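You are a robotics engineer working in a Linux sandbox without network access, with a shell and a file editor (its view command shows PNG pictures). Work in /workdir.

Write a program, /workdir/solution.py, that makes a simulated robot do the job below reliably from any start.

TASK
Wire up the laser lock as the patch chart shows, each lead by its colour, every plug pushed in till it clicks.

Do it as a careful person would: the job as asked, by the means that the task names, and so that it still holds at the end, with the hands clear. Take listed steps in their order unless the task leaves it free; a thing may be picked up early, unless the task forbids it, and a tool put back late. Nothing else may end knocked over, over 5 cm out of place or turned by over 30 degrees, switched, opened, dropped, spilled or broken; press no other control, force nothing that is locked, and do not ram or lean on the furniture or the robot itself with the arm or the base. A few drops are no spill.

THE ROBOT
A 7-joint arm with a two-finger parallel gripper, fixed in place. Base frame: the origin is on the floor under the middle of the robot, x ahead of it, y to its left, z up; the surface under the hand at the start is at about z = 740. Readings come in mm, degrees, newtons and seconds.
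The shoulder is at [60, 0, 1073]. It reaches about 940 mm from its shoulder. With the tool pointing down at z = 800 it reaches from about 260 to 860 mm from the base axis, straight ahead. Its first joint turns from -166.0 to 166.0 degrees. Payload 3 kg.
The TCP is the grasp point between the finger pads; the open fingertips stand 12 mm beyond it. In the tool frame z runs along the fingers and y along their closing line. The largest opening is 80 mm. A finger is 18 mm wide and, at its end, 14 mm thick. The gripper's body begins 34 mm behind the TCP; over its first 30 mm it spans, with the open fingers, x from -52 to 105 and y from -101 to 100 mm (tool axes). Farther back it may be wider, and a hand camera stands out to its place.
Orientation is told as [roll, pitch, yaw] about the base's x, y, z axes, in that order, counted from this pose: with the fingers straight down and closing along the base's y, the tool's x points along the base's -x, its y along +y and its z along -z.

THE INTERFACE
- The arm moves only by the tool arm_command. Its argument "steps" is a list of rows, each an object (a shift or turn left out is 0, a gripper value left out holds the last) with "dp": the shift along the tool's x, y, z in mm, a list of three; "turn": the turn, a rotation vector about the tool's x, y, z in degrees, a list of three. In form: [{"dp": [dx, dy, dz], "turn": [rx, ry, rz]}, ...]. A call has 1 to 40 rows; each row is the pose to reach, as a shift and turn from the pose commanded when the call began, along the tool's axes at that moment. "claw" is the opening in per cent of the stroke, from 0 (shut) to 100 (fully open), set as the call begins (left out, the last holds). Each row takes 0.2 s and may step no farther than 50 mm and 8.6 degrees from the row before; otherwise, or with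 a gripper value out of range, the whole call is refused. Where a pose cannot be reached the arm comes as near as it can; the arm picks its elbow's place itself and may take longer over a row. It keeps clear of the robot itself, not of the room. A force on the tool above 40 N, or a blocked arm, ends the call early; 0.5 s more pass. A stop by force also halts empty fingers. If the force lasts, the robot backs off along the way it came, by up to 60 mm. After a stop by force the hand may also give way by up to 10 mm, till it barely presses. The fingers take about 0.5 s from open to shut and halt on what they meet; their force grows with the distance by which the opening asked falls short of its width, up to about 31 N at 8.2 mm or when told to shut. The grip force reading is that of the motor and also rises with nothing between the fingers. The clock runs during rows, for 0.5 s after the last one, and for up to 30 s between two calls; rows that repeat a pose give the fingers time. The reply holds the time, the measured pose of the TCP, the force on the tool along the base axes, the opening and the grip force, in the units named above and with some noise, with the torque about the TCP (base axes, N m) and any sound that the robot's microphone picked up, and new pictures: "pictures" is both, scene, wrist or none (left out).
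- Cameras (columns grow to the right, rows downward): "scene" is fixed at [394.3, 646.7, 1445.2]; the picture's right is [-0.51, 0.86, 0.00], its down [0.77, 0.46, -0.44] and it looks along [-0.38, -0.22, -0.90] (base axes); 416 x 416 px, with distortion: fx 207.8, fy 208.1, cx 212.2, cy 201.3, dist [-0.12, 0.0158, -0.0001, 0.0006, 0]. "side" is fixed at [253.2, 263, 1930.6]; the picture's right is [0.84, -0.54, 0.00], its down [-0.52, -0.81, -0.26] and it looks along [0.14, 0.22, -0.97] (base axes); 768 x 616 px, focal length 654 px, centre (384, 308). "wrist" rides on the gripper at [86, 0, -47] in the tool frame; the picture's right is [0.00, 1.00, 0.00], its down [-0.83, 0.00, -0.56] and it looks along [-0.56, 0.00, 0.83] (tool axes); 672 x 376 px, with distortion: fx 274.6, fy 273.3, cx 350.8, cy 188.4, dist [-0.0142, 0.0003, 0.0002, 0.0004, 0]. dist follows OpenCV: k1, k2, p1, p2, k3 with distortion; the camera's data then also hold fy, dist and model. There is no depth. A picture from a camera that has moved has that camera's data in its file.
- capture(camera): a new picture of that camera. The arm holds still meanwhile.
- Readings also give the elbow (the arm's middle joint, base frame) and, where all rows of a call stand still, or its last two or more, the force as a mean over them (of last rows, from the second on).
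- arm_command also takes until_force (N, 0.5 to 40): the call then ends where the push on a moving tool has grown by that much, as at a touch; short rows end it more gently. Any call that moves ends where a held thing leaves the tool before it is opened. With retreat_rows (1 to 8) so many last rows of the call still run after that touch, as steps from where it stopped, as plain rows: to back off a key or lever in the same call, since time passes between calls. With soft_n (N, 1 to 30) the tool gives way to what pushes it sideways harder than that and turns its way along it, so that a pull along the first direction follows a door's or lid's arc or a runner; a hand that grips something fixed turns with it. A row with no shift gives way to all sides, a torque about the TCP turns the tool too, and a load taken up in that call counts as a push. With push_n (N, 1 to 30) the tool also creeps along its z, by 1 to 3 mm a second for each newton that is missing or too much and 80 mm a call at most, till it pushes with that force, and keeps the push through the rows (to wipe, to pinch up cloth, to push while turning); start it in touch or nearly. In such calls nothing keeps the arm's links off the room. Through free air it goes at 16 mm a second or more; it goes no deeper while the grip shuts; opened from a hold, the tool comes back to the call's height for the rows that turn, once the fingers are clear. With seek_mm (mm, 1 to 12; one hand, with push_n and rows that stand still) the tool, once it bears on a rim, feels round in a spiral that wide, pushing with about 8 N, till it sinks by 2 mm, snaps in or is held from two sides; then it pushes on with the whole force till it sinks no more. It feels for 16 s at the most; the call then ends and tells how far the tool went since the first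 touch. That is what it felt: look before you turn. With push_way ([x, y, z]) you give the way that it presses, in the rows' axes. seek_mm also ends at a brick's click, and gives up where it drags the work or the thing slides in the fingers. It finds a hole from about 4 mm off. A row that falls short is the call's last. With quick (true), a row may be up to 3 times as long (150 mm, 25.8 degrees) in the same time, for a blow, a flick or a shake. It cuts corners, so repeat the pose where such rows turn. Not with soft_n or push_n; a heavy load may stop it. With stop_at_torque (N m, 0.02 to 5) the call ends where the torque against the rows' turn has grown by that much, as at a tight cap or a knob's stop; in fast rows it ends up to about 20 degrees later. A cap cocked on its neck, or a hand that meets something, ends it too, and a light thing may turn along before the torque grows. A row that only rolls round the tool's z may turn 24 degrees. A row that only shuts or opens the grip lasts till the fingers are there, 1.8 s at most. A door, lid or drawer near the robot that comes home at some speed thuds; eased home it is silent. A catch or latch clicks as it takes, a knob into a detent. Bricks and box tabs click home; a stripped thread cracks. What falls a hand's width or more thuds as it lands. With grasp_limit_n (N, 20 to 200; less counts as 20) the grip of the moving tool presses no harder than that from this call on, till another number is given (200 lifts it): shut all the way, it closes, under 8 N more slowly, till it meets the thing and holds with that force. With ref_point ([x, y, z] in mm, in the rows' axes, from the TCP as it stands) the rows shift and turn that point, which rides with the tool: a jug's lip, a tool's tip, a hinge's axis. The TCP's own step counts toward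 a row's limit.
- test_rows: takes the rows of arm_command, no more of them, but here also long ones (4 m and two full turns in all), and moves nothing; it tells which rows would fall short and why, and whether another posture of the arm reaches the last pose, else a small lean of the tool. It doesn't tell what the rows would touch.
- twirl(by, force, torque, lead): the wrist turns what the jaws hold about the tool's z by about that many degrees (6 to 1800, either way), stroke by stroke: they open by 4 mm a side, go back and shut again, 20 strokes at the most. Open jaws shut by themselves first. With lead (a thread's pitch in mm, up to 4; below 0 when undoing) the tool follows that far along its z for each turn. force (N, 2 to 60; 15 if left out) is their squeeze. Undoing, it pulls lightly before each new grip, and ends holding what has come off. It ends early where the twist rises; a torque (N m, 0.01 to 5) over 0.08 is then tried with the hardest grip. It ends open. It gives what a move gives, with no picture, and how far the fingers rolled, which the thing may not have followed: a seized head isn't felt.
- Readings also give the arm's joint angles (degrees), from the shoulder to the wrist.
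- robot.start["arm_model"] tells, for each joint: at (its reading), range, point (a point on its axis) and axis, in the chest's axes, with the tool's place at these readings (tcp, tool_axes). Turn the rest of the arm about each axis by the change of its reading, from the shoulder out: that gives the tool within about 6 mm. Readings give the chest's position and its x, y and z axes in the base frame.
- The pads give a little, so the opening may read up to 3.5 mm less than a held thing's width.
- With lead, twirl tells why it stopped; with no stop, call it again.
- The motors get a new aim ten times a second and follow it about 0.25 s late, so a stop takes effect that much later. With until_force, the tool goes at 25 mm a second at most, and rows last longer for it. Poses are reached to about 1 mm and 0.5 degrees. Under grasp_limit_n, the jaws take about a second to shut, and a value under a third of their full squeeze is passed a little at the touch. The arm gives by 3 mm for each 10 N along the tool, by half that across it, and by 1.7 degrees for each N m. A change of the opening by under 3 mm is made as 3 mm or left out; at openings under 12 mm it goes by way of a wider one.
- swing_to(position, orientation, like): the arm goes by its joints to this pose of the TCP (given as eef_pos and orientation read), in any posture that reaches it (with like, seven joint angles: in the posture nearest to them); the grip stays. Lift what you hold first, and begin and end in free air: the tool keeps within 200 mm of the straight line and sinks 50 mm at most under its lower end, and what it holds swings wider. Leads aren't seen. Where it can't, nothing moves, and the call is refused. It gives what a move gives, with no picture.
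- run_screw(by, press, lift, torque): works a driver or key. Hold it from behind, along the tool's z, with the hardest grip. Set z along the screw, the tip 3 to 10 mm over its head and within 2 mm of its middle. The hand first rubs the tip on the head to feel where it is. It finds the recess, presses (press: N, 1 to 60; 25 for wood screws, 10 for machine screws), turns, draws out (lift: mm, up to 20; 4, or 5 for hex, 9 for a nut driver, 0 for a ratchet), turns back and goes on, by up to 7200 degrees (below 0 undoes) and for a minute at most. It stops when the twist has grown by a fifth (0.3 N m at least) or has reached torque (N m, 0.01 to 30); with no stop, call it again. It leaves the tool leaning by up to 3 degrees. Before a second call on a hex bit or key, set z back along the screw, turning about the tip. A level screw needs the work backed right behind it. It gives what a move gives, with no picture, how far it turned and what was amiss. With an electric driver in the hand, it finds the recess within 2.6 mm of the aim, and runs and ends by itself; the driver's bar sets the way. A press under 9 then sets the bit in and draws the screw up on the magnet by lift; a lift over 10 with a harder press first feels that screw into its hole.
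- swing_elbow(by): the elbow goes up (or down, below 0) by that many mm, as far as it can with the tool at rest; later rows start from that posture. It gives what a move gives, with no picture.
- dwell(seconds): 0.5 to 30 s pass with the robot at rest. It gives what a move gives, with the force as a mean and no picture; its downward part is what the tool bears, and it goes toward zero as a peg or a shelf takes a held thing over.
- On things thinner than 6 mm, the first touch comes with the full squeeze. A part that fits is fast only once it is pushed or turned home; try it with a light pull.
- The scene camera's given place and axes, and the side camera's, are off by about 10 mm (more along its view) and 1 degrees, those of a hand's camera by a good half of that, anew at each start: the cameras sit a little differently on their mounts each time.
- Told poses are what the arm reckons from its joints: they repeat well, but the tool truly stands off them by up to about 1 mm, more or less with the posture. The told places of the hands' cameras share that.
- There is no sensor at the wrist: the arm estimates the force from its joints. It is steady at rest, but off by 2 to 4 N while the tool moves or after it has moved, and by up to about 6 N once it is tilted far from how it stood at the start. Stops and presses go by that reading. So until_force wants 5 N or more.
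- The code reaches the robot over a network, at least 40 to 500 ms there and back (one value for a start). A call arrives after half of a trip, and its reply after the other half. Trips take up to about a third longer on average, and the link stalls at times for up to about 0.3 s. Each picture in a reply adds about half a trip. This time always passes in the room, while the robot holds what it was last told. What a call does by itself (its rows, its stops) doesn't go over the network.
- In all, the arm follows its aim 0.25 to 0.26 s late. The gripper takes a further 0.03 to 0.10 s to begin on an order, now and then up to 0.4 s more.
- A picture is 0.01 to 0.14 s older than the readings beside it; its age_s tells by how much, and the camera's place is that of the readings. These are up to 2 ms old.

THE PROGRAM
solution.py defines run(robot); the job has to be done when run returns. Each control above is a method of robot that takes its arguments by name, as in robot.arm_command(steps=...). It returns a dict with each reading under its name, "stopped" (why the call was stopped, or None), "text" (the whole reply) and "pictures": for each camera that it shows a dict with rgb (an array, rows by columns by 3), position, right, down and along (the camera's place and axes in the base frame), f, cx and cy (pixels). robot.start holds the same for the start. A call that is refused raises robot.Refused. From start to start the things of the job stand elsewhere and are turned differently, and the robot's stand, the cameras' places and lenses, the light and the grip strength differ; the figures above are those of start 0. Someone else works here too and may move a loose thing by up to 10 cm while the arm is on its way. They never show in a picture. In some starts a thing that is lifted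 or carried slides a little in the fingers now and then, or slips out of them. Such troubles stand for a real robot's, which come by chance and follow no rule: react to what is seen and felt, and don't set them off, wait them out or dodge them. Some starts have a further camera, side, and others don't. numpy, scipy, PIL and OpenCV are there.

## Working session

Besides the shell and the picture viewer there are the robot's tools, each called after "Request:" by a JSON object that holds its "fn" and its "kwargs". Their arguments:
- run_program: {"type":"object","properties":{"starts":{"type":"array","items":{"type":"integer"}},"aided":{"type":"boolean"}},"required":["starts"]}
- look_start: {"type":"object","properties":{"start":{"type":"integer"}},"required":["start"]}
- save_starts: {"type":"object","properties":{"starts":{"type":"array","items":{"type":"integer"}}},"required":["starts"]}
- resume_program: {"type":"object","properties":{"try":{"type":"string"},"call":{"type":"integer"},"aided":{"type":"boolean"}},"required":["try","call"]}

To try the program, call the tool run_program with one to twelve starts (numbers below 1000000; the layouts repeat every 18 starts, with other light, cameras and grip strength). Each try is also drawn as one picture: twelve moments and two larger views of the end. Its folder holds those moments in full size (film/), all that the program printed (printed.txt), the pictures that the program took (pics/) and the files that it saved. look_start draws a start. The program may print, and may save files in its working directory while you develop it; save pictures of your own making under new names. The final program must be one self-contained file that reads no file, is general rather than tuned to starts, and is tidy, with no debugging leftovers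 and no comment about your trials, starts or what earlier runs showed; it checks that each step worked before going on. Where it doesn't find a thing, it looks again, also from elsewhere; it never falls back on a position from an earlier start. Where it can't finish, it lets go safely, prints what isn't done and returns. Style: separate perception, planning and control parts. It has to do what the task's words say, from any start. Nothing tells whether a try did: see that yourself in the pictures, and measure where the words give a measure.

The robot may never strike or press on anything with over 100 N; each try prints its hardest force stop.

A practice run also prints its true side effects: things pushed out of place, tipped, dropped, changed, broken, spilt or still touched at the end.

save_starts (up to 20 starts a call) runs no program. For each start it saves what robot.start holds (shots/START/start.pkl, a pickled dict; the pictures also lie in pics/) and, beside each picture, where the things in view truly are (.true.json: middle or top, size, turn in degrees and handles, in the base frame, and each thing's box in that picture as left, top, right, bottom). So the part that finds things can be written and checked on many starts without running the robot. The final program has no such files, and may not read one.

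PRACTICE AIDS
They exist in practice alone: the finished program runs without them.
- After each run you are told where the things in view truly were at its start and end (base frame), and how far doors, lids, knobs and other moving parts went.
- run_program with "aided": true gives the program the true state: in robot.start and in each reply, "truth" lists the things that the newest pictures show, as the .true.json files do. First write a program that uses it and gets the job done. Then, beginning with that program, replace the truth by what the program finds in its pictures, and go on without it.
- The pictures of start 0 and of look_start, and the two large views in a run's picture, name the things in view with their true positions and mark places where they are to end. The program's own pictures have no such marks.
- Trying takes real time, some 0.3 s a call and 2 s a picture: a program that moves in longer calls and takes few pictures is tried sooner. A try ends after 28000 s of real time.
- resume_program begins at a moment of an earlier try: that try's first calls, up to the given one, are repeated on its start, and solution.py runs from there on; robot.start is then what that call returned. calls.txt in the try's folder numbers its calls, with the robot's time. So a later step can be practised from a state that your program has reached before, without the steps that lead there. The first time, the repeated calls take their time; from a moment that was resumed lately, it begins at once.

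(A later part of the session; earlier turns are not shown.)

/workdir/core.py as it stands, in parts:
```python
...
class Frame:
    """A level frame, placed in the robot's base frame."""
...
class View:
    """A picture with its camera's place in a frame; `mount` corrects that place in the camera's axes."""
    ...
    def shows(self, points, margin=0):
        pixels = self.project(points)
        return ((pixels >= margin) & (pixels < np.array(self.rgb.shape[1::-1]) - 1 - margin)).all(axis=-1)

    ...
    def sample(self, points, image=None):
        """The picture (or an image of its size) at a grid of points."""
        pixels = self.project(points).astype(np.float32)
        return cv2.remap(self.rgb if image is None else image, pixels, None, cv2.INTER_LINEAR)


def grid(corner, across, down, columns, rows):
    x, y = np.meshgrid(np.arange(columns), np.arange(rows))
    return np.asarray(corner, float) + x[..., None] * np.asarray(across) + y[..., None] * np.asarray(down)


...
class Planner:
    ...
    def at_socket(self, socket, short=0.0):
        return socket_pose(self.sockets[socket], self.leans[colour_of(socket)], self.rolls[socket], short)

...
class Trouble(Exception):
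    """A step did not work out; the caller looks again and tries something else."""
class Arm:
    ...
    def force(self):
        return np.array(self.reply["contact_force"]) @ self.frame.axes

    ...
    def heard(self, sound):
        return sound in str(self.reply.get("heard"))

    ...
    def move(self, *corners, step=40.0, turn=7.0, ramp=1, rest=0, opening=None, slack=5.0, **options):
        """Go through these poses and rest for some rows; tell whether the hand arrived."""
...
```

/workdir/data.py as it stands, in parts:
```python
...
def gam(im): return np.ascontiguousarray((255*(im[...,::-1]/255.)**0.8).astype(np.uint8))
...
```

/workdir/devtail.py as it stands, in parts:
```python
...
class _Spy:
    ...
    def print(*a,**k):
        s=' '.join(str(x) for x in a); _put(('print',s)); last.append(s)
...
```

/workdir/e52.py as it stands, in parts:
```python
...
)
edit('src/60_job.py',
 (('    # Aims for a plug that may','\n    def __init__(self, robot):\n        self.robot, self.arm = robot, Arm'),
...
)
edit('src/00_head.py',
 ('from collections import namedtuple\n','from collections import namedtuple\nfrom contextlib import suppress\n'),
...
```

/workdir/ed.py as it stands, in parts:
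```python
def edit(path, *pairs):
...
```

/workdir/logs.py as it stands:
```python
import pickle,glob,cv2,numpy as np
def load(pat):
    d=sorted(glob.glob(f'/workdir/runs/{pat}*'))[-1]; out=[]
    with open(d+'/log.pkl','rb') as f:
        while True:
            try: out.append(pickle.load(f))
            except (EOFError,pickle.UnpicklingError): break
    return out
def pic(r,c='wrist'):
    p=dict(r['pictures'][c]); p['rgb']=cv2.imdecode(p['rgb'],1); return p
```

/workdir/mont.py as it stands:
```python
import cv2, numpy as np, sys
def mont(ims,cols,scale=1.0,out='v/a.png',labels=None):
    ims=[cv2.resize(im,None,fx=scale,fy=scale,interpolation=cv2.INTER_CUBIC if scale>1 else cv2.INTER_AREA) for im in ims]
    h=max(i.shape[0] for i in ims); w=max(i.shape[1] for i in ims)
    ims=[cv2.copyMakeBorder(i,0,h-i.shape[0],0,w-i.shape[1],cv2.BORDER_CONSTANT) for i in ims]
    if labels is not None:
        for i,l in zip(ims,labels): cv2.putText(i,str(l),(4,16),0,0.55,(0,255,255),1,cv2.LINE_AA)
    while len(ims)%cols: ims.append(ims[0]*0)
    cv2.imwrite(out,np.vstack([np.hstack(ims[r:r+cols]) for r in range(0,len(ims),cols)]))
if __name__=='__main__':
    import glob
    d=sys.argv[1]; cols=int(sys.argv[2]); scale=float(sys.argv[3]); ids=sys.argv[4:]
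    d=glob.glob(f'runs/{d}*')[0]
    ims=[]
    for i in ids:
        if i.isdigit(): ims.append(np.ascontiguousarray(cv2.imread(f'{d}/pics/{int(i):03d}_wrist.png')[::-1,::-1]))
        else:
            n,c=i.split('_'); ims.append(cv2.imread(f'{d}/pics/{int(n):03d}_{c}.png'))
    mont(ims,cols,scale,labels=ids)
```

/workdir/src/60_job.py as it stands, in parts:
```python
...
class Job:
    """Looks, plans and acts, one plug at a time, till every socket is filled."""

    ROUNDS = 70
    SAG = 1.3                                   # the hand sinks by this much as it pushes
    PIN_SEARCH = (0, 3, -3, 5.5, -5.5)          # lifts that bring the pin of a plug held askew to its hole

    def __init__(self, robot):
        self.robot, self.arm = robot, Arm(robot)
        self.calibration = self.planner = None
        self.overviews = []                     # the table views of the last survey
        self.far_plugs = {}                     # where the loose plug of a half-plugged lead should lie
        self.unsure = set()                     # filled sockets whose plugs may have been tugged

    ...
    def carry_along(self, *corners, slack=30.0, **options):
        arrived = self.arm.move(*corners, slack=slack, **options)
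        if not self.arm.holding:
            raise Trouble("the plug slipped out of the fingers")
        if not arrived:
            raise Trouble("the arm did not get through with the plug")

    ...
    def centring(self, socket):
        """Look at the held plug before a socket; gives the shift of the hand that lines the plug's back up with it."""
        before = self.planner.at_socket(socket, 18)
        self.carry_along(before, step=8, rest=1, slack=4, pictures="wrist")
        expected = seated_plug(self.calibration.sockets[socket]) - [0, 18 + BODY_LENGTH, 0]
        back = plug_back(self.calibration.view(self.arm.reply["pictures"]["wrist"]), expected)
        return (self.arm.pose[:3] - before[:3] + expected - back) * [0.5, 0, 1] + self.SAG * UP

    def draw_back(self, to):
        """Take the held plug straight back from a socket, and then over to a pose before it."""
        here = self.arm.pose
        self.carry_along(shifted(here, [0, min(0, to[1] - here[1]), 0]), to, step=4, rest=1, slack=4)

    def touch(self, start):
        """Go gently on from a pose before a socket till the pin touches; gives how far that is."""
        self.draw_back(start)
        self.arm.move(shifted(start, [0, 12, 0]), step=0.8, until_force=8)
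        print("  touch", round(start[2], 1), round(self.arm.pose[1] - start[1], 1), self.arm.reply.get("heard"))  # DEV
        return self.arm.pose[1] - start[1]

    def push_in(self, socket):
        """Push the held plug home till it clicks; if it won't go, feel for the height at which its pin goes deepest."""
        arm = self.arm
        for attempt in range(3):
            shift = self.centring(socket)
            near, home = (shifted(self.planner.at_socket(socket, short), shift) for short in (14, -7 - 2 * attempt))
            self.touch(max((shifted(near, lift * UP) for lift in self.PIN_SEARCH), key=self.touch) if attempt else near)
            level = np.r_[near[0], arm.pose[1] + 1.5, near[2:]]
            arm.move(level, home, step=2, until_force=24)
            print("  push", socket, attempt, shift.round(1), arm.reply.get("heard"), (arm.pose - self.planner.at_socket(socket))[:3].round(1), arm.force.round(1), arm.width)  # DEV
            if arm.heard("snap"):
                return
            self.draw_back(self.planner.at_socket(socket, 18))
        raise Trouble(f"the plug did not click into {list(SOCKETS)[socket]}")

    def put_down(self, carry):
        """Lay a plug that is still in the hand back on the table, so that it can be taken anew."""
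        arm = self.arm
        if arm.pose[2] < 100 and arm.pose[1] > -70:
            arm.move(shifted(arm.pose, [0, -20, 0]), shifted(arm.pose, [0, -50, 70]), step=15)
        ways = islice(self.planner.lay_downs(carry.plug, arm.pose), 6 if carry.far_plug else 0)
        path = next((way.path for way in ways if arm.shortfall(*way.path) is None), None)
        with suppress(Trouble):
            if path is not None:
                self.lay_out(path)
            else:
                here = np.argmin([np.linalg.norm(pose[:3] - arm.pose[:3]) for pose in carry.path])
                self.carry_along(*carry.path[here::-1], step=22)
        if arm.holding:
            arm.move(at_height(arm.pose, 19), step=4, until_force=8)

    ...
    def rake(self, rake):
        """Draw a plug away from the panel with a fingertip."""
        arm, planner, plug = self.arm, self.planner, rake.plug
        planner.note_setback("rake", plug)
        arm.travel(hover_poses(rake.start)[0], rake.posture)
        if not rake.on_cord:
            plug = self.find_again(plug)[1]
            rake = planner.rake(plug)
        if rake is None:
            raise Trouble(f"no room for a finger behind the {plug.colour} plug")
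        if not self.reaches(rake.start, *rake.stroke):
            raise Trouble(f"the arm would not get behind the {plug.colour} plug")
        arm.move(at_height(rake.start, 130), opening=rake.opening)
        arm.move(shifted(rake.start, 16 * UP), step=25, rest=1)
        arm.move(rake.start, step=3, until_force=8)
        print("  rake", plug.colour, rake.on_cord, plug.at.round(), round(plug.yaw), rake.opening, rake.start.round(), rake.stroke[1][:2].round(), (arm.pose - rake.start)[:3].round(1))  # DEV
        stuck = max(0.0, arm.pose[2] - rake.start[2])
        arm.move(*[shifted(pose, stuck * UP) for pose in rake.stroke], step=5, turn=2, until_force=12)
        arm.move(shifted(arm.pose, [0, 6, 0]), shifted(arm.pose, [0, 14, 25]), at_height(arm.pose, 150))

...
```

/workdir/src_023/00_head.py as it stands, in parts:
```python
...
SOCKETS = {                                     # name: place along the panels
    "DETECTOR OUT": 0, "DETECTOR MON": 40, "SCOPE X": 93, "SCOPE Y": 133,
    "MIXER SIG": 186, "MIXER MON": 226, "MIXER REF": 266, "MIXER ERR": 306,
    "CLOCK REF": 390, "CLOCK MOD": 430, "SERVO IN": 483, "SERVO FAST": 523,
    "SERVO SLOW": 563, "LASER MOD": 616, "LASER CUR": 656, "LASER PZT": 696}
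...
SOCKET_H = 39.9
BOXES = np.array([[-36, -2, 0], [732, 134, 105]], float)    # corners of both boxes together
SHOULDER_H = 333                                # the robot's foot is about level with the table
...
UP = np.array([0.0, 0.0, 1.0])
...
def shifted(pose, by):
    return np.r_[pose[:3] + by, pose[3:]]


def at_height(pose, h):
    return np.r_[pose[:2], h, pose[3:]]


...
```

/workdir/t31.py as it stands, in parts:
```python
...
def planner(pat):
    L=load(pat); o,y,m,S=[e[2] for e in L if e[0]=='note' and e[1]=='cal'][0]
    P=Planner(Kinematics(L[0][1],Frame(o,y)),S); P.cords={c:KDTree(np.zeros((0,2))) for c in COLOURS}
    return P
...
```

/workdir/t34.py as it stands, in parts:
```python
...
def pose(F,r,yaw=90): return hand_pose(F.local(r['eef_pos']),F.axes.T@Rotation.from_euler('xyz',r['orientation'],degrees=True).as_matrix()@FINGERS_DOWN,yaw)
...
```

```bash
cd /workdir && cat cl.py; python3 cl.py 023_start194 2 1.0 316 320; python3 - <<'EOF'
from data import *
L=load('023_start194')
for e in L:
    if e[0]=='call' and e[1] in (323,324): print(e[4]['text'][:900]); print([ (t['name'],t['centre'],t.get('size')) for t in e[4].get('truth',[]) if 'plug' not in t['name'] and 'lead' not in t['name']])
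print([e[2] for e in L if e[0]=='note' and e[1]=='cal'][0][:2])
EOF
```

```text
# cl.py run cols scale n n n : wrist pictures (upright) of calls
from data import *
from mont import mont
import sys
L=load(sys.argv[1]); P={e[1]:e[4] for e in L if e[0]=='call' and 'wrist' in e[4]['pictures']}
ns=[]
for a in sys.argv[4:]:
    lo,hi=(a.split('-')*2)[:2] if '-' in a else (a,a); ns+=[n for n in P if int(lo)<=n<=int(hi)]
mont([gam(pic(P[n])['rgb'])[::-1,::-1].copy() for n in ns],int(sys.argv[2]),float(sys.argv[3]),labels=ns)
time_s: 772.8
eef_pos: [794.9, 192.4, 853.4]
orientation: [0.1, -20.2, 98.5]
contact_force: [0.1, -3.8, 3.0]
wrist_torque: [0.12, -0.07, 0.0]
width: 79.7
finger_force: 0.2
joint angles: [9.8, 53.5, 1.3, 69.7, 22.6, 58.3, -100.2]
elbow: [358.1, 54.0, 1194.9]
joints allow a turn about the tool's z of: [230.0, -130.0]
chest position: [-0.0, -0.0, 1073.0]
chest axes: [[1.0, 0.0, 0.0], [0.0, 1.0, 0.0001], [0.0, -0.0001, 1.0]]
stops so far: 1, the hardest at 40 N
stopped in row 3: the force on the tool passed its limit at 40 N (the readings are from after the stop); the commanded pose is now the measured one
[]
time_s: 774.3
eef_pos: [794.7, 192.5, 853.3]
orientation: [0.4, -20.3, 98.5]
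contact_force: [-1.9, -2.7, 1.7]
wrist_torque: [0.25, -0.09, -0.17]
width: 79.9
finger_force: 0.0
joint angles: [9.7, 53.7, 1.4, 69.3, 22.6, 58.7, -100.1]
elbow: [358.9, 53.0, 1192.9]
joints allow a turn about the tool's z of: [230.0, -130.0]
chest position: [-0.0, 0.1, 1073.0]
chest axes: [[1.0, 0.0, 0.0], [0.0, 1.0, 0.0], [0.0, 0.0, 1.0]]
stops so far: 1, the hardest at 40 N
stopped in row 3: the force on the tool changed by as much as was asked; the commanded pose now lies on the row's line, as far along as the tool got
[]
[array([216.00472867, 709.20422207, 738.47326909]), np.float64(-44.89038220643024)]
```

```bash
cd /workdir && cat mont.py; ls -t v | head -3; python3 - <<'EOF'
import json
d=json.load(open('shots/14/pics/000_scene.true.json')) if __import__('os').path.exists('shots/14/pics/000_scene.true.json') else None
import glob; print(glob.glob('shots/14/*'),glob.glob('shots/14/pics/*'))
for t in (d if isinstance(d,list) else d.get('things',d)):
    if 'plug' not in t['name'] and 'lead' not in t['name']: print(t)
EOF
```

```text
import cv2, numpy as np, sys
def mont(ims,cols,scale=1.0,out='v/a.png',labels=None):
    ims=[cv2.resize(im,None,fx=scale,fy=scale,interpolation=cv2.INTER_CUBIC if scale>1 else cv2.INTER_AREA) for im in ims]
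    h=max(i.shape[0] for i in ims); w=max(i.shape[1] for i in ims)
    ims=[cv2.copyMakeBorder(i,0,h-i.shape[0],0,w-i.shape[1],cv2.BORDER_CONSTANT) for i in ims]
    if labels is not None:
        for i,l in zip(ims,labels): cv2.putText(i,str(l),(4,16),0,0.55,(0,255,255),1,cv2.LINE_AA)
    while len(ims)%cols: ims.append(ims[0]*0)
    cv2.imwrite(out,np.vstack([np.hstack(ims[r:r+cols]) for r in range(0,len(ims),cols)]))
if __name__=='__main__':
    import glob
    d=sys.argv[1]; cols=int(sys.argv[2]); scale=float(sys.argv[3]); ids=sys.argv[4:]
    d=glob.glob(f'runs/{d}*')[0]
    ims=[]
    for i in ids:
        if i.isdigit(): ims.append(np.ascontiguousarray(cv2.imread(f'{d}/pics/{int(i):03d}_wrist.png')[::-1,::-1]))
        else:
            n,c=i.split('_'); ims.append(cv2.imread(f'{d}/pics/{int(n):03d}_{c}.png'))
    mont(ims,cols,scale,labels=ids)
a.png
picks.pkl
q.pkl
['shots/14/start.pkl', 'shots/14/pics'] ['shots/14/pics/000_wrist.true.json', 'shots/14/pics/000_scene.png', 'shots/14/pics/000_side.true.json', 'shots/14/pics/000_wrist.json', 'shots/14/pics/000_scene.json', 'shots/14/pics/000_scene.true.json', 'shots/14/pics/000_wrist.png', 'shots/14/pics/000_side.json', 'shots/14/pics/000_side.png']
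```

View /workdir/v/a.png

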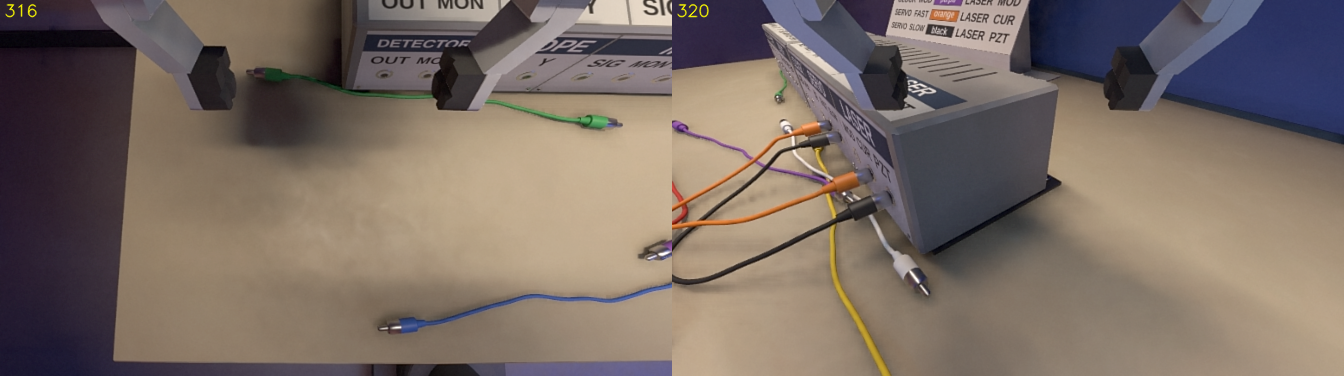

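```bash
cd /workdir && grep -c "touch.*snap" o023.txt; grep -n "BOXES" src/*.py; python3 - <<'EOF'
from ed import edit
edit('src/60_job.py',
('(0, 3, -3, 5.5, -5.5)          #','(0, 3, -3, 5.5, -5.5, -8)      #'),
(('    def draw_back(self, to):','    def put_down(self, carry):'),'''    def draw_back(self, to):
        """Take the held plug straight back from a socket, and then over to a pose before it."""
        here = self.arm.pose
        self.carry_along(shifted(here, [0, min(0, to[1] - here[1]), 0]), to, step=4, rest=1)

    def touch(self, start):
        """Go gently on from a pose before a socket till the pin touches; gives how far that is."""
        self.draw_back(start)
        self.arm.move(shifted(start, [0, 14, 0]), step=0.8, until_force=8)
        print("  touch", round(start[2], 1), round(self.arm.pose[1] - start[1], 1), self.arm.reply.get("heard"))  # DEV
        return self.arm.pose[1] - start[1]

    def seek_hole(self, near):
        """Touch a socket higher and lower than a pose before it; gives the start from which the pin goes deepest."""
        starts = [shifted(near, lift * UP) for lift in self.PIN_SEARCH]
        depths = [self.touch(start) for start in starts]
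        if max(depths) < np.median(depths) + 0.65:
            raise Trouble("the pin did not find its hole")
        return starts[np.argmax(depths)]

    def push_in(self, socket):
        """Feel the held plug's pin into a socket, which lets the hand set the plug level, and push till it clicks."""
        arm = self.arm
        for attempt in range(3):
            shift = self.centring(socket)
            near, home = (shifted(self.planner.at_socket(socket, short), shift) for short in (14, -7 - 2 * attempt))
            self.touch(self.seek_hole(near) if attempt else near)
            if not arm.heard("snap"):
                arm.move(np.r_[near[0], arm.pose[1] + 1.5, near[2:]], home, step=2, until_force=24)
            print("  push", socket, attempt, shift.round(1), arm.reply.get("heard"), (arm.pose - self.planner.at_socket(socket))[:3].round(1), arm.force.round(1), arm.width)  # DEV
            if arm.heard("snap"):
                return
            self.draw_back(self.planner.at_socket(socket, 24))
        raise Trouble(f"the plug did not click into {list(SOCKETS)[socket]}")

'''),
('''        arm.move(at_height(rake.start, 130), opening=rake.opening)
        arm.move(shifted(rake.start, 16 * UP), step=25, rest=1)
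        arm.move(rake.start, step=3, until_force=8)
''','''        arm.move(at_height(rake.start, 130), rest=1, opening=rake.opening)
        for above, step in ((16, 5), (0, 3)):
            if not arm.move(shifted(rake.start, above * UP), step=step, until_force=8) and above:
                raise Trouble(f"the finger met something on its way behind the {plug.colour} plug")
'''))
edit('src/00_head.py',('[[-36, -2, 0], [732, 134, 105]], float)    # corners of both boxes together','[[-40, -2, 0], [736, 134, 105]], float)    # corners of both boxes together'))
EOF
sed -n '/    def rake(self, rake)/,/# ---- the whole/p' src/60_job.py; cat src/10_camera.py src/20_plugs.py
```

```text
0
src/00_head.py:39:BOXES = np.array([[-36, -2, 0], [732, 134, 105]], float)    # corners of both boxes together
src/10_camera.py:87:    corner = np.array([200 - size * cell / 2, -size * cell / 2, table_z + BOXES[1, 2]])
src/20_plugs.py:107:        bounds = (BOXES[:, None, None] - self.view.eye) / (self.floor - self.view.eye + 1e-9)
src/30_kin.py:130:    return min(box_distance(points, BOXES).min(), to_chart.min())
    def rake(self, rake):
        """Draw a plug away from the panel with a fingertip."""
        arm, planner, plug = self.arm, self.planner, rake.plug
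        planner.note_setback("rake", plug)
        arm.travel(hover_poses(rake.start)[0], rake.posture)
        if not rake.on_cord:
            plug = self.find_again(plug)[1]
            rake = planner.rake(plug)
        if rake is None:
            raise Trouble(f"no room for a finger behind the {plug.colour} plug")
        if not self.reaches(rake.start, *rake.stroke):
            raise Trouble(f"the arm would not get behind the {plug.colour} plug")
        arm.move(at_height(rake.start, 130), rest=1, opening=rake.opening)
        for above, step in ((16, 5), (0, 3)):
            if not arm.move(shifted(rake.start, above * UP), step=step, until_force=8) and above:
                raise Trouble(f"the finger met something on its way behind the {plug.colour} plug")
        print("  rake", plug.colour, rake.on_cord, plug.at.round(), round(plug.yaw), rake.opening, rake.start.round(), rake.stroke[1][:2].round(), (arm.pose - rake.start)[:3].round(1))  # DEV
        stuck = max(0.0, arm.pose[2] - rake.start[2])
        arm.move(*[shifted(pose, stuck * UP) for pose in rake.stroke], step=5, turn=2, until_force=12)
        arm.move(shifted(arm.pose, [0, 6, 0]), shifted(arm.pose, [0, 14, 25]), at_height(arm.pose, 150))

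    # ---- the whole
# ======================================================================================
# Perception: cameras and boxes
# ======================================================================================

class View:
    """A picture with its camera's place in a frame; `mount` corrects that place in the camera's axes."""

    def __init__(self, picture, frame, mount=np.zeros(6)):
        told = frame.axes.T @ orthonormal(np.array([picture[k] for k in ("right", "down", "along")]).T)
        self.rgb = picture["rgb"]
        self.eye = frame.local(picture["position"]) + told @ mount[:3]
        self.axes = told @ Rotation.from_rotvec(mount[3:], degrees=True).as_matrix()
        self.lens = np.array([[picture["f"], 0, picture["cx"]],
                              [0, picture.get("fy", picture["f"]), picture["cy"]], [0, 0, 1]])
        self.dist = np.array(picture.get("dist", np.zeros(5)), float)

    def project(self, points):
        """Pixels of points; those far outside the view come out negative."""
        q = (np.asarray(points, float) - self.eye) @ self.axes
        depth = np.maximum(q[..., 2], 1e-3)
        x, y = q[..., 0] / depth, q[..., 1] / depth
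        k1, k2, p1, p2, k3 = self.dist
        r2 = x * x + y * y
        gain = 1 + r2 * (k1 + r2 * (k2 + r2 * k3))
        pixels = np.stack([x * gain + 2 * p1 * x * y + p2 * (r2 + 2 * x * x),
                           y * gain + p1 * (r2 + 2 * y * y) + 2 * p2 * x * y], axis=-1)
        return np.where(r2[..., None] < 5, pixels * self.lens.diagonal()[:2] + self.lens[:2, 2], -100.0)

    def shows(self, points, margin=0):
        pixels = self.project(points)
        return ((pixels >= margin) & (pixels < np.array(self.rgb.shape[1::-1]) - 1 - margin)).all(axis=-1)

    def rays(self, pixels):
        flat = cv2.undistortPoints(np.reshape(pixels, (-1, 1, 2)).astype(float), self.lens, self.dist)[:, 0]
        return np.c_[flat, np.ones(len(flat))] @ self.axes.T

    def at_level(self, pixels, h):
        """The points at height h that these pixels show."""
        rays = self.rays(pixels)
        return self.eye + rays * ((h - self.eye[2]) / np.minimum(rays[:, 2], -1e-3))[:, None]

    def sample(self, points, image=None):
        """The picture (or an image of its size) at a grid of points."""
        pixels = self.project(points).astype(np.float32)
        return cv2.remap(self.rgb if image is None else image, pixels, None, cv2.INTER_LINEAR)


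def grid(corner, across, down, columns, rows):
    x, y = np.meshgrid(np.arange(columns), np.arange(rows))
    return np.asarray(corner, float) + x[..., None] * np.asarray(across) + y[..., None] * np.asarray(down)


def blur(image, sigma):
    return cv2.GaussianBlur(image, (0, 0), sigma)


def detail(image, mask, sigma):
    """An image less its local mean within a mask."""
    return (image - blur(image * mask, sigma) / (blur(mask, sigma) + 1e-6)) * mask


def lid_pattern():
    """Light and dark of the boxes' tops at 1 mm a pixel, with its middle at u = 348, v = 66."""
    pattern, mask = np.zeros((2, 180, 820), np.float32)

    def paint(image, u0, u1, v0, v1, shade):
        image[int(v0 + 24):int(v1 + 24), int(u0 + 62):int(u1 + 62)] = shade

    paint(mask, -33, 729, 2, 131, 1)
    paint(pattern, 343, 353, 0, 133, -0.8)                          # gap between the boxes
    for box in (0, 390):
        paint(pattern, box - 26, box + 332, 6, 34, 0.25)            # white strip
        paint(pattern, box - 26, box + 332, 34, 57, -0.55)          # blue strip
        for vent in range(box + 21, box + 301, 20):
            paint(pattern, vent, vent + 4, 76, 120, -0.8)
    for u in SOCKET_U:                                              # lettering
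        paint(pattern, u - 15, u + 15, 15, 26, -0.1)
    for u, width in ((20, 78), (113, 72), (246, 68), (410, 74), (523, 74), (656, 70)):
        paint(pattern, u - width / 2, u + width / 2, 38, 53, -0.1)
    pattern = detail(blur(pattern, 2.5), mask, 16)
    return pattern / np.sqrt((pattern ** 2).sum() * mask.sum())


def guess_benches(views, table_z):
    """Rough bench frames with their scores, the best first, from the boxes' tops in views of the base frame."""
    size, cell, half = 560, 4.0, 110
    corner = np.array([200 - size * cell / 2, -size * cell / 2, table_z + BOXES[1, 2]])
    points = grid(corner, [cell / 2, 0, 0], [0, cell / 2, 0], 2 * size, 2 * size)
    spectra = []
    for view in views:
        top, seen = (cv2.resize(image.astype(np.float32), (size, size), interpolation=cv2.INTER_AREA)
                     for image in (view.sample(points)[..., :2].mean(axis=2), view.shows(points)))
        top = detail(np.log(top + 12), (seen > 0.99).astype(np.float32), 4)
        spectra.append(fft.rfft2(top / np.sqrt(blur(top * top, 8) + 0.05 ** 2)))
    pattern, found = lid_pattern(), []
    for yaw in np.arange(-180, 180, 1.5):
        turn = Frame(yaw=yaw).axes
        warp = np.c_[turn[:2, :2].T * cell, [410, 90] - turn[:2, :2].T @ [half * cell, half * cell]]
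        kernel = cv2.warpAffine(pattern, warp, (2 * half + 1,) * 2, flags=cv2.INTER_LINEAR | cv2.WARP_INVERSE_MAP)
        kernel = np.conj(fft.rfft2(kernel * cell ** 2, (size, size)))
        for spectrum in spectra:
            match = fft.irfft2(spectrum * kernel, (size, size))
            row, column = np.unravel_index(match.argmax(), match.shape)
            middle = corner[:2] + ((np.array([column, row]) + half) % size + 0.25) * cell
            found.append((match.max(), Frame(np.r_[middle, table_z] - turn @ [348, 66, 0], yaw)))
    guesses = []
    for score, frame in sorted(found, key=lambda item: -item[0]):
        u, v, _ = frame.local([0, 0, 0])
        in_reach = -250 < u < 950 and -900 < v < -350
        if in_reach and all(abs(near_angle(frame.yaw - other.yaw, 0)) > 8 for _, other in guesses):
            guesses.append((score, frame))
    return guesses[:2]


def socket_holes(view, band):
    """Pixels of the dark round holes that the panels show within `band` mm of the sockets' height."""
    cell, reach = 0.5, 16
    points = grid([-70, 0, SOCKET_H + band + 9], [cell, 0, 0], [0, 0, -cell], 1680, int((2 * band + 18) / cell))
    grey = blur(view.sample(points).astype(np.float32).mean(axis=2), 1)
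    y, x = np.mgrid[-reach:reach + 1, -reach:reach + 1] * cell
    r = np.hypot(x, y)
    hole, rim = r < 2.8, (r > 4.3) & (r < 7.5)
    score = cv2.filter2D(np.log(grey + 5), -1, (rim / rim.sum() - hole / hole.sum()).astype(np.float32))
    peaks = (score == cv2.dilate(score, np.ones((31, 31)))) & (score > 0.45)
    found = []
    for row, column in np.argwhere(peaks[reach:-reach, reach:-reach]):
        patch = grey[row:row + 2 * reach + 1, column:column + 2 * reach + 1]
        dark, light = patch[r < 1.5].mean(), np.median(patch[(r > 4) & (r < 5.5)])
        if patch[(r > 5) & (r < 8)].min() < max(0.45 * light, 0.7 * dark + 0.3 * light) or dark > 0.7 * light:
            continue
        weight = np.clip(((dark + light) / 2 - patch) / (light - dark) * 2 + 0.5, 0, 1) * (r < 5)
        offset = np.array([(weight * x).sum(), 0, -(weight * y).sum()]) / weight.sum()
        found.append(points[row + reach, column + reach] + offset)
    return view.project(np.reshape(found, (-1, 3)))


def match_socket_row(pictures, frame):
    """A calibration that roughly puts the sockets on the holes in these pictures, or None if there is none nearby."""
    holes = [(picture, socket_holes(View(picture, frame), 42)) for picture in pictures]
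    best, least = None, 7.0
    for depth, yaw in product(np.arange(-24, 25, 3), np.arange(-4, 4.1, 0.5)):
        mount = np.array([0, 0, depth, 0, 0, 0], float)
        spots = np.vstack([View(picture, frame, mount).at_level(pixels, SOCKET_H)[:, :2]
                           for picture, pixels in holes if len(pixels)] + [np.zeros((0, 2))])
        row = SOCKET_U[:, None] * heading(yaw)[:2]
        shifts = (spots[:, None] - row).reshape(-1, 2)
        for shift in shifts[np.linalg.norm(shifts + row[8] - [SOCKET_U[8], 0], axis=1) < 55]:
            miss = np.linalg.norm(spots[:, None] - shift - row, axis=2).min(axis=1)
            votes = np.exp(-(miss / 5) ** 2).sum()
            if votes > least:
                best, least = Calibration(Frame(frame.base([*shift, 0]), frame.yaw + yaw), mount), votes
    return best


class Calibration:
    """The bench frame, the sockets' places and the hand camera's mount, fitted to pictures of the sockets."""

    SPREAD = np.array([6, 6, 10, 0.7, 0.7, 0.7, 30, 30, 2, 3, 4, 4, 1])

    def __init__(self, frame, mount):
        self.first_frame, self.pictures = frame, []
        self.values, self.sightings = np.r_[mount, np.zeros(7)], []
        self.mount, self.frame, self.sockets = self._unpack(self.values)

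    def _unpack(self, values):
        """Mount (6), shift and turn of the frame (4), shift and turn of the second box (3)."""
        frame = Frame(self.first_frame.base(values[6:9]), self.first_frame.yaw + values[9])
        sockets = np.c_[SOCKET_U, np.zeros(16), np.full(16, SOCKET_H)]
        sockets[8:, 0] += values[10]
        sockets[8:, 1] += values[11] + np.radians(values[12]) * (SOCKET_U[8:] - SOCKET_U[8:].mean())
        return values[:6], frame, sockets

    def _sight(self, picture):
        view = self.view(picture)
        pixels = socket_holes(view, 9)
        if not len(pixels):
            return picture, np.zeros(0, int), np.zeros((0, 2))
        rays = view.rays(pixels)
        miss = np.abs((view.eye[0] - rays[:, 0] * view.eye[1] / rays[:, 1])[:, None] - self.sockets[:, 0])
        near = miss.min(axis=1) < 10
        return picture, miss.argmin(axis=1)[near], pixels[near]

    def _errors(self, values):
        mount, frame, sockets = self._unpack(values)
        return np.concatenate([(View(picture, frame, mount).project(sockets[which]) - pixels).ravel()
                               for picture, which, pixels in self.sightings] + [0.3 * values / self.SPREAD])

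    def _solve(self):
        self.values = least_squares(self._errors, self.values, loss="soft_l1", f_scale=0.3, x_scale=self.SPREAD).x
        self.mount, self.frame, self.sockets = self._unpack(self.values)

    def add(self, pictures):
        self.pictures += pictures
        self.sightings += [self._sight(picture) for picture in pictures]
        self._solve()

    def finish(self):
        """Find the holes anew with the fitted values; tell whether the fit is sound."""
        self.sightings = [self._sight(picture) for picture in self.pictures]
        self._solve()
        errors = np.abs(self._errors(self.values)[:-13])
        return len(errors) > 70 and np.percentile(errors, 75) < 0.8

    def view(self, picture):
        return View(picture, self.frame, self.mount)

    def open_sockets(self, picture):
        """The sockets whose holes a picture shows."""
        _, which, pixels = self._sight(picture)
        return set(which[np.linalg.norm(self.view(picture).project(self.sockets[which]) - pixels, axis=1) < 4].tolist())


# ======================================================================================
# Perception: plugs and cords
# ======================================================================================

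Plug = namedtuple("Plug", "colour at yaw pitch quality")

TABLE = np.array([[-260, -290], [940, 70]], float)      # the part of the table that is searched
# Colours against the table: hue and strength of (red - green, yellow - blue) in logarithms, and the hue's leeway.
HUES = {"red": (22, 1.1, 20), "orange": (61, 1.1, 14), "yellow": (89, 1.05, 14),
        "green": (182, 0.8, 30), "blue": (242, 1.2, 24), "purple": (303, 0.85, 26)}


def ramp(values, low, high):
    return np.clip((values - low) / (high - low), 0, 1)


def colour_maps(contrast):
    """How much each pixel is of each lead's colour, and last of anything but table, from its log contrast."""
    red, green, blue = cv2.split(contrast)
    strength, hue = cv2.cartToPolar(red - green, (red + green) / 2 - blue, angleInDegrees=True)
    maps = {name: ramp(strength, 0.25 * full, 0.65 * full) * ramp(np.abs(near_angle(hue - own, 0)), leeway + 4, leeway - 4)
            for name, (own, full, leeway) in HUES.items()}
    maps["white"] = (ramp(1.6 * blue - 0.3 * (red + green), 0.14, 0.38) * ramp(np.minimum(red, green), -0.3, -0.08)
                     * ramp(strength, 0.6, 0.45))
    maps["black"] = ramp(red + green + blue, -1.2, -2.5) * ramp(strength, 0.7, 0.5)
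    return np.stack([maps[name] for name in COLOURS] + [ramp(np.linalg.norm(contrast, axis=2), 0.2, 0.55)])


def plug_probes():
    """Points on and round a plug that tell whether it is there.

    Each is: along the axis, across it, toward the camera, which way that last part counts
    (0 toward the camera, -1 and 1 so that it lies outermost to the rear or front), weight of
    the lead's colour, weight of anything but table.
    """
    probes = []
    for along, across, radius, side, own, other in (
            ((-14.5, -11, -8, -5, -1.5), (0, 2.8, 5.4), PLUG_R, 0, 1.0, 0),     # body
            ((-14.5,), (3, 5.2), PLUG_R, -1, 1.0, 0),
            ((-14, -10, -6, -2), (7.7, 9.3), 0, 0, -0.8, 0),                    # beside it
            ((-17.5, -19.5), (5, 6.2), PLUG_R, -1, -0.8, 0),                    # behind it
            ((-18, -21, -24, -27), (0, 1.3), 0, 0, 0.6, 0),                     # boot
            ((-23, -27), (4.6,), PLUG_R, -1, -0.4, 0),
            ((1.5, 4), (0, 2.5, 4.6), 6, 0, -0.8, 0),                           # sleeve
            ((2.5, 6.5, 10.5), (0, 4.2), SLEEVE_R, 1, 0, 0.5),
            ((3, 6.5, 10), (7.5,), 0, 0, 0, -0.3),
            ((14, 17, 20.5), (0, 1.2), 0, 0, 0, 0.4),                           # pin
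            ((15, 18, 21), (4.6,), SLEEVE_R, 1, 0, -0.35),
            ((25, 28), (0, 1.5), 3, 1, -0.3, -0.3)):
        probes += [[s, y, np.sqrt(max(radius ** 2 - y ** 2, 0)), side, own, other]
                   for s in along for y in {*across, *(-y for y in across)}]
    return np.array(probes)


PROBES = plug_probes()


def plug_balls(at, yaw, pitch=0.0):
    """A plug as a row of balls: middle and radius."""
    along, radius = np.array([[-21, -12, -8, -4, 3, 8, 14, 20], [3.2, 6.8, 6.5, 6.5, 5.8, 5.8, 2.5, 2.5]])
    return np.c_[at + along[:, None] * heading(yaw, pitch), radius]


def seated_plug(socket):
    return socket - [0, SEATED, 0]


class TableView:
    """A hand camera's picture of the table, as maps of the leads' colours."""

    CELL = 2.0

    def __init__(self, view, hand, opening, filled_sockets):
        self.view = view
        columns, rows = ((TABLE[1] - TABLE[0]) / self.CELL).astype(int)
        self.floor = grid([*TABLE[0], 3], [self.CELL, 0, 0], [0, self.CELL, 0], columns, rows)
        hidden = self._hidden_pixels(hand, opening, filled_sockets)
        self.seen = view.shows(self.floor, 1) & (view.sample(self.floor, hidden) == 0) & ~self._behind_boxes()

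        top = np.log(blur(view.sample(self.floor).astype(np.float32), 0.7) + 4)
        self.seen &= self._table_top(top)
        self.ground = self._bare_table(top)

        height, width = hidden.shape
        coarse = grid([1.5, 1.5], [4, 0], [0, 4], width // 4, height // 4)
        cells = (view.at_level(coarse, 3)[:, :2] - TABLE[0]) / self.CELL
        cells = cv2.resize(cells.reshape(coarse.shape).astype(np.float32), (width, height))
        ground = cv2.remap(self.ground, cells, None, cv2.INTER_LINEAR)
        self.usable = (cv2.remap(self.seen.astype(np.uint8), cells, None, cv2.INTER_NEAREST) > 0) & (hidden == 0)
        self.maps = colour_maps(np.log(blur(view.rgb.astype(np.float32), 0.6) + 4) - ground) * self.usable

    def _hidden_pixels(self, hand, opening, filled_sockets):
        """The fingers and the plugs that are already in."""
        hidden = np.zeros(self.view.rgb.shape[:2], np.uint8)
        corners = np.array(np.meshgrid(*[[0, 1]] * 3)).reshape(3, -1).T
        solids = [hand[:3] + (low - 1 + corners * (high - low + 2)) @ hand_axes(hand).T
                  for low, high in hand_parts(opening)[6:]]
        solids += [socket + [-8, -34, -8] + corners * [16, 34, 16] for socket in filled_sockets]
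        for solid in solids:
            pixels = self.view.project(solid)
            pixels = pixels[(pixels != -100).any(axis=1)]
            if len(pixels) > 2:
                cv2.fillConvexPoly(hidden, cv2.convexHull(pixels.astype(np.int32)), 255)
        return hidden

    def _behind_boxes(self):
        bounds = (BOXES[:, None, None] - self.view.eye) / (self.floor - self.view.eye + 1e-9)
        enters, leaves = bounds.min(axis=0).max(axis=-1), bounds.max(axis=0).min(axis=-1)
        return (enters < leaves) & (enters < 1) & (leaves > 0)

    def _table_top(self, top):
        """The cells within the outline of all that has the table's tint."""
        middle = self.seen & (np.abs(self.floor[..., 1] + 130) < 125)
        outline = np.zeros(self.seen.shape, np.uint8)
        if middle.any():
            contrast = top - np.median(top[middle], axis=0)
            light = contrast.mean(axis=2)
            alike = self.seen & (light > -1.1) & (np.linalg.norm(contrast - light[..., None], axis=2) < 0.2)
            alike = cv2.morphologyEx(alike.astype(np.uint8), cv2.MORPH_OPEN, np.ones((7, 7)))
            _, labels = cv2.connectedComponents(alike)
            inner = np.isin(labels, labels[middle & (labels > 0)])
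            if inner.any():
                cv2.fillConvexPoly(outline, cv2.convexHull(cv2.findNonZero(inner.astype(np.uint8))), 1)
        inside = (np.abs(self.floor[..., 0] - 340) < 570) & (self.floor[..., 1] > -250)
        return (cv2.erode(outline, np.ones((5, 5))) > 0) | inside

    def _bare_table(self, top):
        """The table as it would look without the leads: local medians of its brightness and of its tint."""
        code = np.array([[80, 0, 0], [-80, 45, -80], [0, 0, 80]], np.float32)
        offset = np.array([128, 0, 128], np.float32)
        coded = np.clip(top @ code + offset + 0.5, 0, 255).astype(np.uint8)
        # Unseen cells are made half lowest and half highest, which leaves a median as it is.
        coded[~self.seen] = (np.indices(self.seen.shape).sum(axis=0) % 2 * 255)[~self.seen, None]
        return (cv2.medianBlur(coded, 27) - offset) @ np.linalg.inv(code)

    def top_map(self, colour):
        """One colour's map on the grid of the table."""
        return self.view.sample(self.floor, self.maps[COLOURS.index(colour)]) * self.seen

    def candidates(self, colour):
        """Places, not seen too much aslant, where a colour is thicker than a cord."""
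        thick = blur(self.top_map(colour), 4 / self.CELL)
        peaks = (thick == cv2.dilate(thick, np.ones((9, 9)))) & (thick > 0.45)
        peaks &= np.linalg.norm(self.floor[..., :2] - self.view.eye[:2], axis=2) < 1.75 * self.view.eye[2]
        spots = self.floor[peaks][np.argsort(-thick[peaks])[:6]]
        return self.view.at_level(self.view.project(spots), PLUG_R) if len(spots) else spots

    def cord(self, colour):
        """Points of the table that a lead covers, without the specks that the plugs' metal mirrors."""
        _, labels, stats, _ = cv2.connectedComponentsWithStats((self.top_map(colour) > 0.5).astype(np.uint8))
        long = np.hypot(stats[:, cv2.CC_STAT_WIDTH], stats[:, cv2.CC_STAT_HEIGHT]) > 42 / self.CELL
        return self.floor[long[labels] & (labels > 0)][:, :2]

    def match(self, colour, poses):
        return plug_match(self.view, self.maps, colour, poses)


def plug_match(view, maps, colour, poses):
    """How well (at best about 1) plugs at these [u, v, h, yaw, pitch] agree with a view's colour maps."""
    axis = heading(poses[:, 3], poses[:, 4]).T
    to_eye = view.eye - poses[:, :3]
    ahead = (to_eye * axis).sum(axis=1, keepdims=True)
    facing = to_eye - ahead * axis
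    facing /= np.linalg.norm(facing, axis=1, keepdims=True)
    along, across, out, side, own, other = PROBES.T
    out = out * np.where(side == 0, 1, -side * np.sign(ahead))
    points = (poses[:, None, :3] + along[:, None] * axis[:, None] + out[..., None] * facing[:, None]
              + across[:, None] * np.cross(axis, facing)[:, None])
    if colour in ("white", "black"):            # the metal mirrors both
        own = np.where((along > 0) & (along < 12), 0.3 * own, own)
    score = view.sample(points, maps[COLOURS.index(colour)]) @ own + view.sample(points, maps[-1]) @ other
    return score / (np.maximum(own, 0).sum() + np.maximum(other, 0).sum())


def climb(score, start, steps, rounds=7):
    """Climb a score, which takes rows of values, on ever finer grids; a step of 0 holds a value."""
    moves = np.unique(np.array(np.meshgrid(*[(-step, 0, step) for step in steps])).reshape(len(steps), -1).T, axis=0)
    best, scale = np.array(start, float), 1.0
    for _ in range(rounds):
        scores = score(best + scale * moves)
        best, scale = best + scale * moves[scores.argmax()], scale * 0.68
    return best, scores.max()


def find_plugs(table_view, colour):
    """The plugs of one colour that lie in a view."""
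    plugs = []
    for spot in table_view.candidates(colour):
        starts = np.array([[*(spot + ahead * heading(yaw)), yaw, 0] for yaw in range(0, 360, 15) for ahead in (4, 8, 12)])
        scores = table_view.match(colour, starts)
        first = starts[scores.argmax()]
        second = starts[np.where(np.abs(near_angle(starts[:, 3] - first[3], 0)) > 80, scores, -1).argmax()]
        pose, quality = max((climb(lambda poses: table_view.match(colour, poses), start, (2, 2, 0, 7, 0))
                             for start in (first, second)), key=lambda fit: fit[1])
        ends = pose[:3] + np.outer([-24, 20], heading(pose[3]))
        if quality > 0.5 and table_view.view.shows(ends).all():
            plugs.append(Plug(colour, pose[:3], pose[3], 0.0, quality))
    return plugs


def refit_plug(table_view, plug):
    """A known plug, fitted to another view."""
    pose, quality = climb(lambda poses: table_view.match(plug.colour, poses), [*plug.at, plug.yaw, 0], (2, 2, 0, 5, 0))
    return Plug(plug.colour, pose[:3], pose[3], 0.0, quality)


def distinct(plugs):
    """The best of several sightings of each plug, and at most two plugs of a colour."""
    kept = []
    for plug in sorted(plugs, key=lambda plug: -plug.quality):
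        apart = all(np.linalg.norm(plug.at - other.at) > (28 if other.colour == plug.colour else 12) for other in kept)
        if apart and sum(other.colour == plug.colour for other in kept) < 2:
            kept.append(plug)
    return kept


def measure_plug(table_views, plug):
    """A plug's place, height and pitch from close views at different angles."""
    def score(poses):
        lying = ((poses[:, 2] - PLUG_R) / 3) ** 2 + (poses[:, 4] / 6) ** 2
        return np.mean([view.match(plug.colour, poses) for view in table_views], axis=0) - 0.02 * np.log1p(lying)

    rays = (plug.at - table_views[0].view.eye) / (plug.at - table_views[0].view.eye)[2]
    pose, _ = max((climb(score, [*(plug.at + rays * rise), plug.yaw, 0], (1, 1, 0.8, 3, 3), 9) for rise in (0, 3.5, 8)),
                  key=lambda fit: fit[1])
    quality = min(view.match(plug.colour, pose[None])[0] for view in table_views)
    return Plug(plug.colour, pose[:3], pose[3], pose[4], quality)


def plug_back(view, expected):
    """The middle of the held plug's round back, in the upright plane through the place where it is expected."""
    image = np.log(blur(view.rgb.astype(np.float32), 0.6) + 8)
    spots = grid(expected - [2.5, 0, 7], [0.25, 0, 0], [0, 0, 0.2], 21, 61).reshape(-1, 1, 3)
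    ring = heading(np.zeros(48), np.arange(48) * 7.5).T
    edge = view.sample(spots + (PLUG_R - 0.6) * ring, image) - view.sample(spots + (PLUG_R + 0.4) * ring, image)
    edge += edge - edge.mean(axis=2, keepdims=True)                     # a change of tint counts double
    return spots[np.tanh(np.linalg.norm(edge, axis=2) / 0.45).mean(axis=1).argmax(), 0]
```

```bash
cd /workdir && python3 - <<'EOF'
from ed import edit
edit('src/60_job.py',
('''        for above, step in ((16, 5), (0, 3)):
            if not arm.move(shifted(rake.start, above * UP), step=step, until_force=8) and above:
                raise Trouble(f"the finger met something on its way behind the {plug.colour} plug")
''','''        if not arm.move(shifted(rake.start, 16 * UP), step=5, rest=1, until_force=8):
            raise Trouble(f"the finger met something on its way behind the {plug.colour} plug")
        arm.move(rake.start, step=3, until_force=8)
'''))
EOF
cat > chart.py <<'EOF'
# rectified chart from the wrist pictures of each start of a run
from data import *
from mont import mont
import glob,sys
ims=[];lab=[]
for d in sorted(glob.glob(f'runs/{sys.argv[1]}*')):
    L=load(d[5:]); o,y,m,S=[e[2] for e in L if e[0]=='note' and e[1]=='cal'][0]; F=Frame(o,y)
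    G=grid([348-260,125+0.5*430+20,430],[1.3,0,0],[0,-0.5*1.2,-1.2],400,260)
    best=None
    for e in L:
        if e[0]=='call' and 'wrist' in e[4]['pictures']:
            V=View(pic(e[4]),F,m); s=V.shows(G[::10,::10]).mean()-np.linalg.norm(V.eye-G[130,200])/5000
            if best is None or s>best[0]: best=(s,V)
    ims.append(gam(best[1].sample(G))); lab.append(d[-3:])
mont(ims,4,1.0,labels=lab)
EOF
python3 chart.py 023; cat data.py | head -30
```

```text
from core import *
from logs import *
BOOT, BODY, SLEEVE, PIN = (-24, -16, 2.5, 3.5), (-16, 0, 6.5, 6.5), (0, 12, 5.6, 5.6), (12, 22, 2.4, 2.4)
def shots(pat,tag):
    L=load(pat); o,y,m,S=[e[2] for e in L if e[0]=='note' and e[1]=='cal'][0]; F=Frame(o,y); out=[]; on=False
    for e in L:
        if e[0]=='note': on=e[1]==tag
        if e[0]=='call' and 'eef_pos' in e[4]: r=e[4]
        if on and e[0]=='call' and 'wrist' in e[4]['pictures']:
            v=View(pic(e[4]),F,m); v.truth=[(t['name'].split()[0],F.local(t['centre']),t['yaw']-y) for t in e[4].get('truth',[]) if t['name'].endswith('plug')]; out.append(v)
            v.hand=hand_pose(F.local(r['eef_pos']),F.axes.T@Rotation.from_euler('xyz',r['orientation'],degrees=True).as_matrix()@FINGERS_DOWN); v.opening=r['width']; v.n=e[1]
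    return out
def gam(im): return np.ascontiguousarray((255*(im[...,::-1]/255.)**0.8).astype(np.uint8))
def draw(im,v,p,col=(0,255,0),s=1,off=(0,0)):
    e=heading(p.yaw,p.pitch); w=v.eye-p.at; w=w-e*(w@e); w/=np.linalg.norm(w); n=np.cross(e,w); t=np.linspace(0,2*np.pi,20)[:,None]
    for a,b,r0,r1 in (BOOT,BODY,SLEEVE,PIN):
        P=np.vstack([p.at+a*e+r0*(np.cos(t)*n+np.sin(t)*w),p.at+b*e+r1*(np.cos(t)*n+np.sin(t)*w)])
        cv2.polylines(im,[cv2.convexHull((((v.project(P)-off+0.5)*s-0.5)*16).astype(np.int32))],True,col,1,cv2.LINE_AA,4)
def overlay(tv,ps):
    v=tv.view; im=gam(v.rgb); im[~tv.usable]//=2
    for p in ps: draw(im,v,p)
    im=np.ascontiguousarray(im[::-1,::-1])
    for p in ps:
        x,y=v.project(p.at); cv2.putText(im,f'{p.colour[:3]}{p.quality*100:.0f}',(int(672-x-20),int(376-y-14)),0,0.45,(0,255,255),1,cv2.LINE_AA)
    return im
def why(K,corners):
    q,e=K.best_posture(corners); print('ease',round(e,1),'limits',K.limits.round().tolist()); q=q[None]
    for p in np.vstack([corners[0],spread(corners,50,10)]):
        q0=q; q,e=K.follow(q,p[None])
        if e[0]<8: print('   ',p.round(),q[0].round(),'ease',e.round(1),'dq',np.abs(q-q0).max().round())
```

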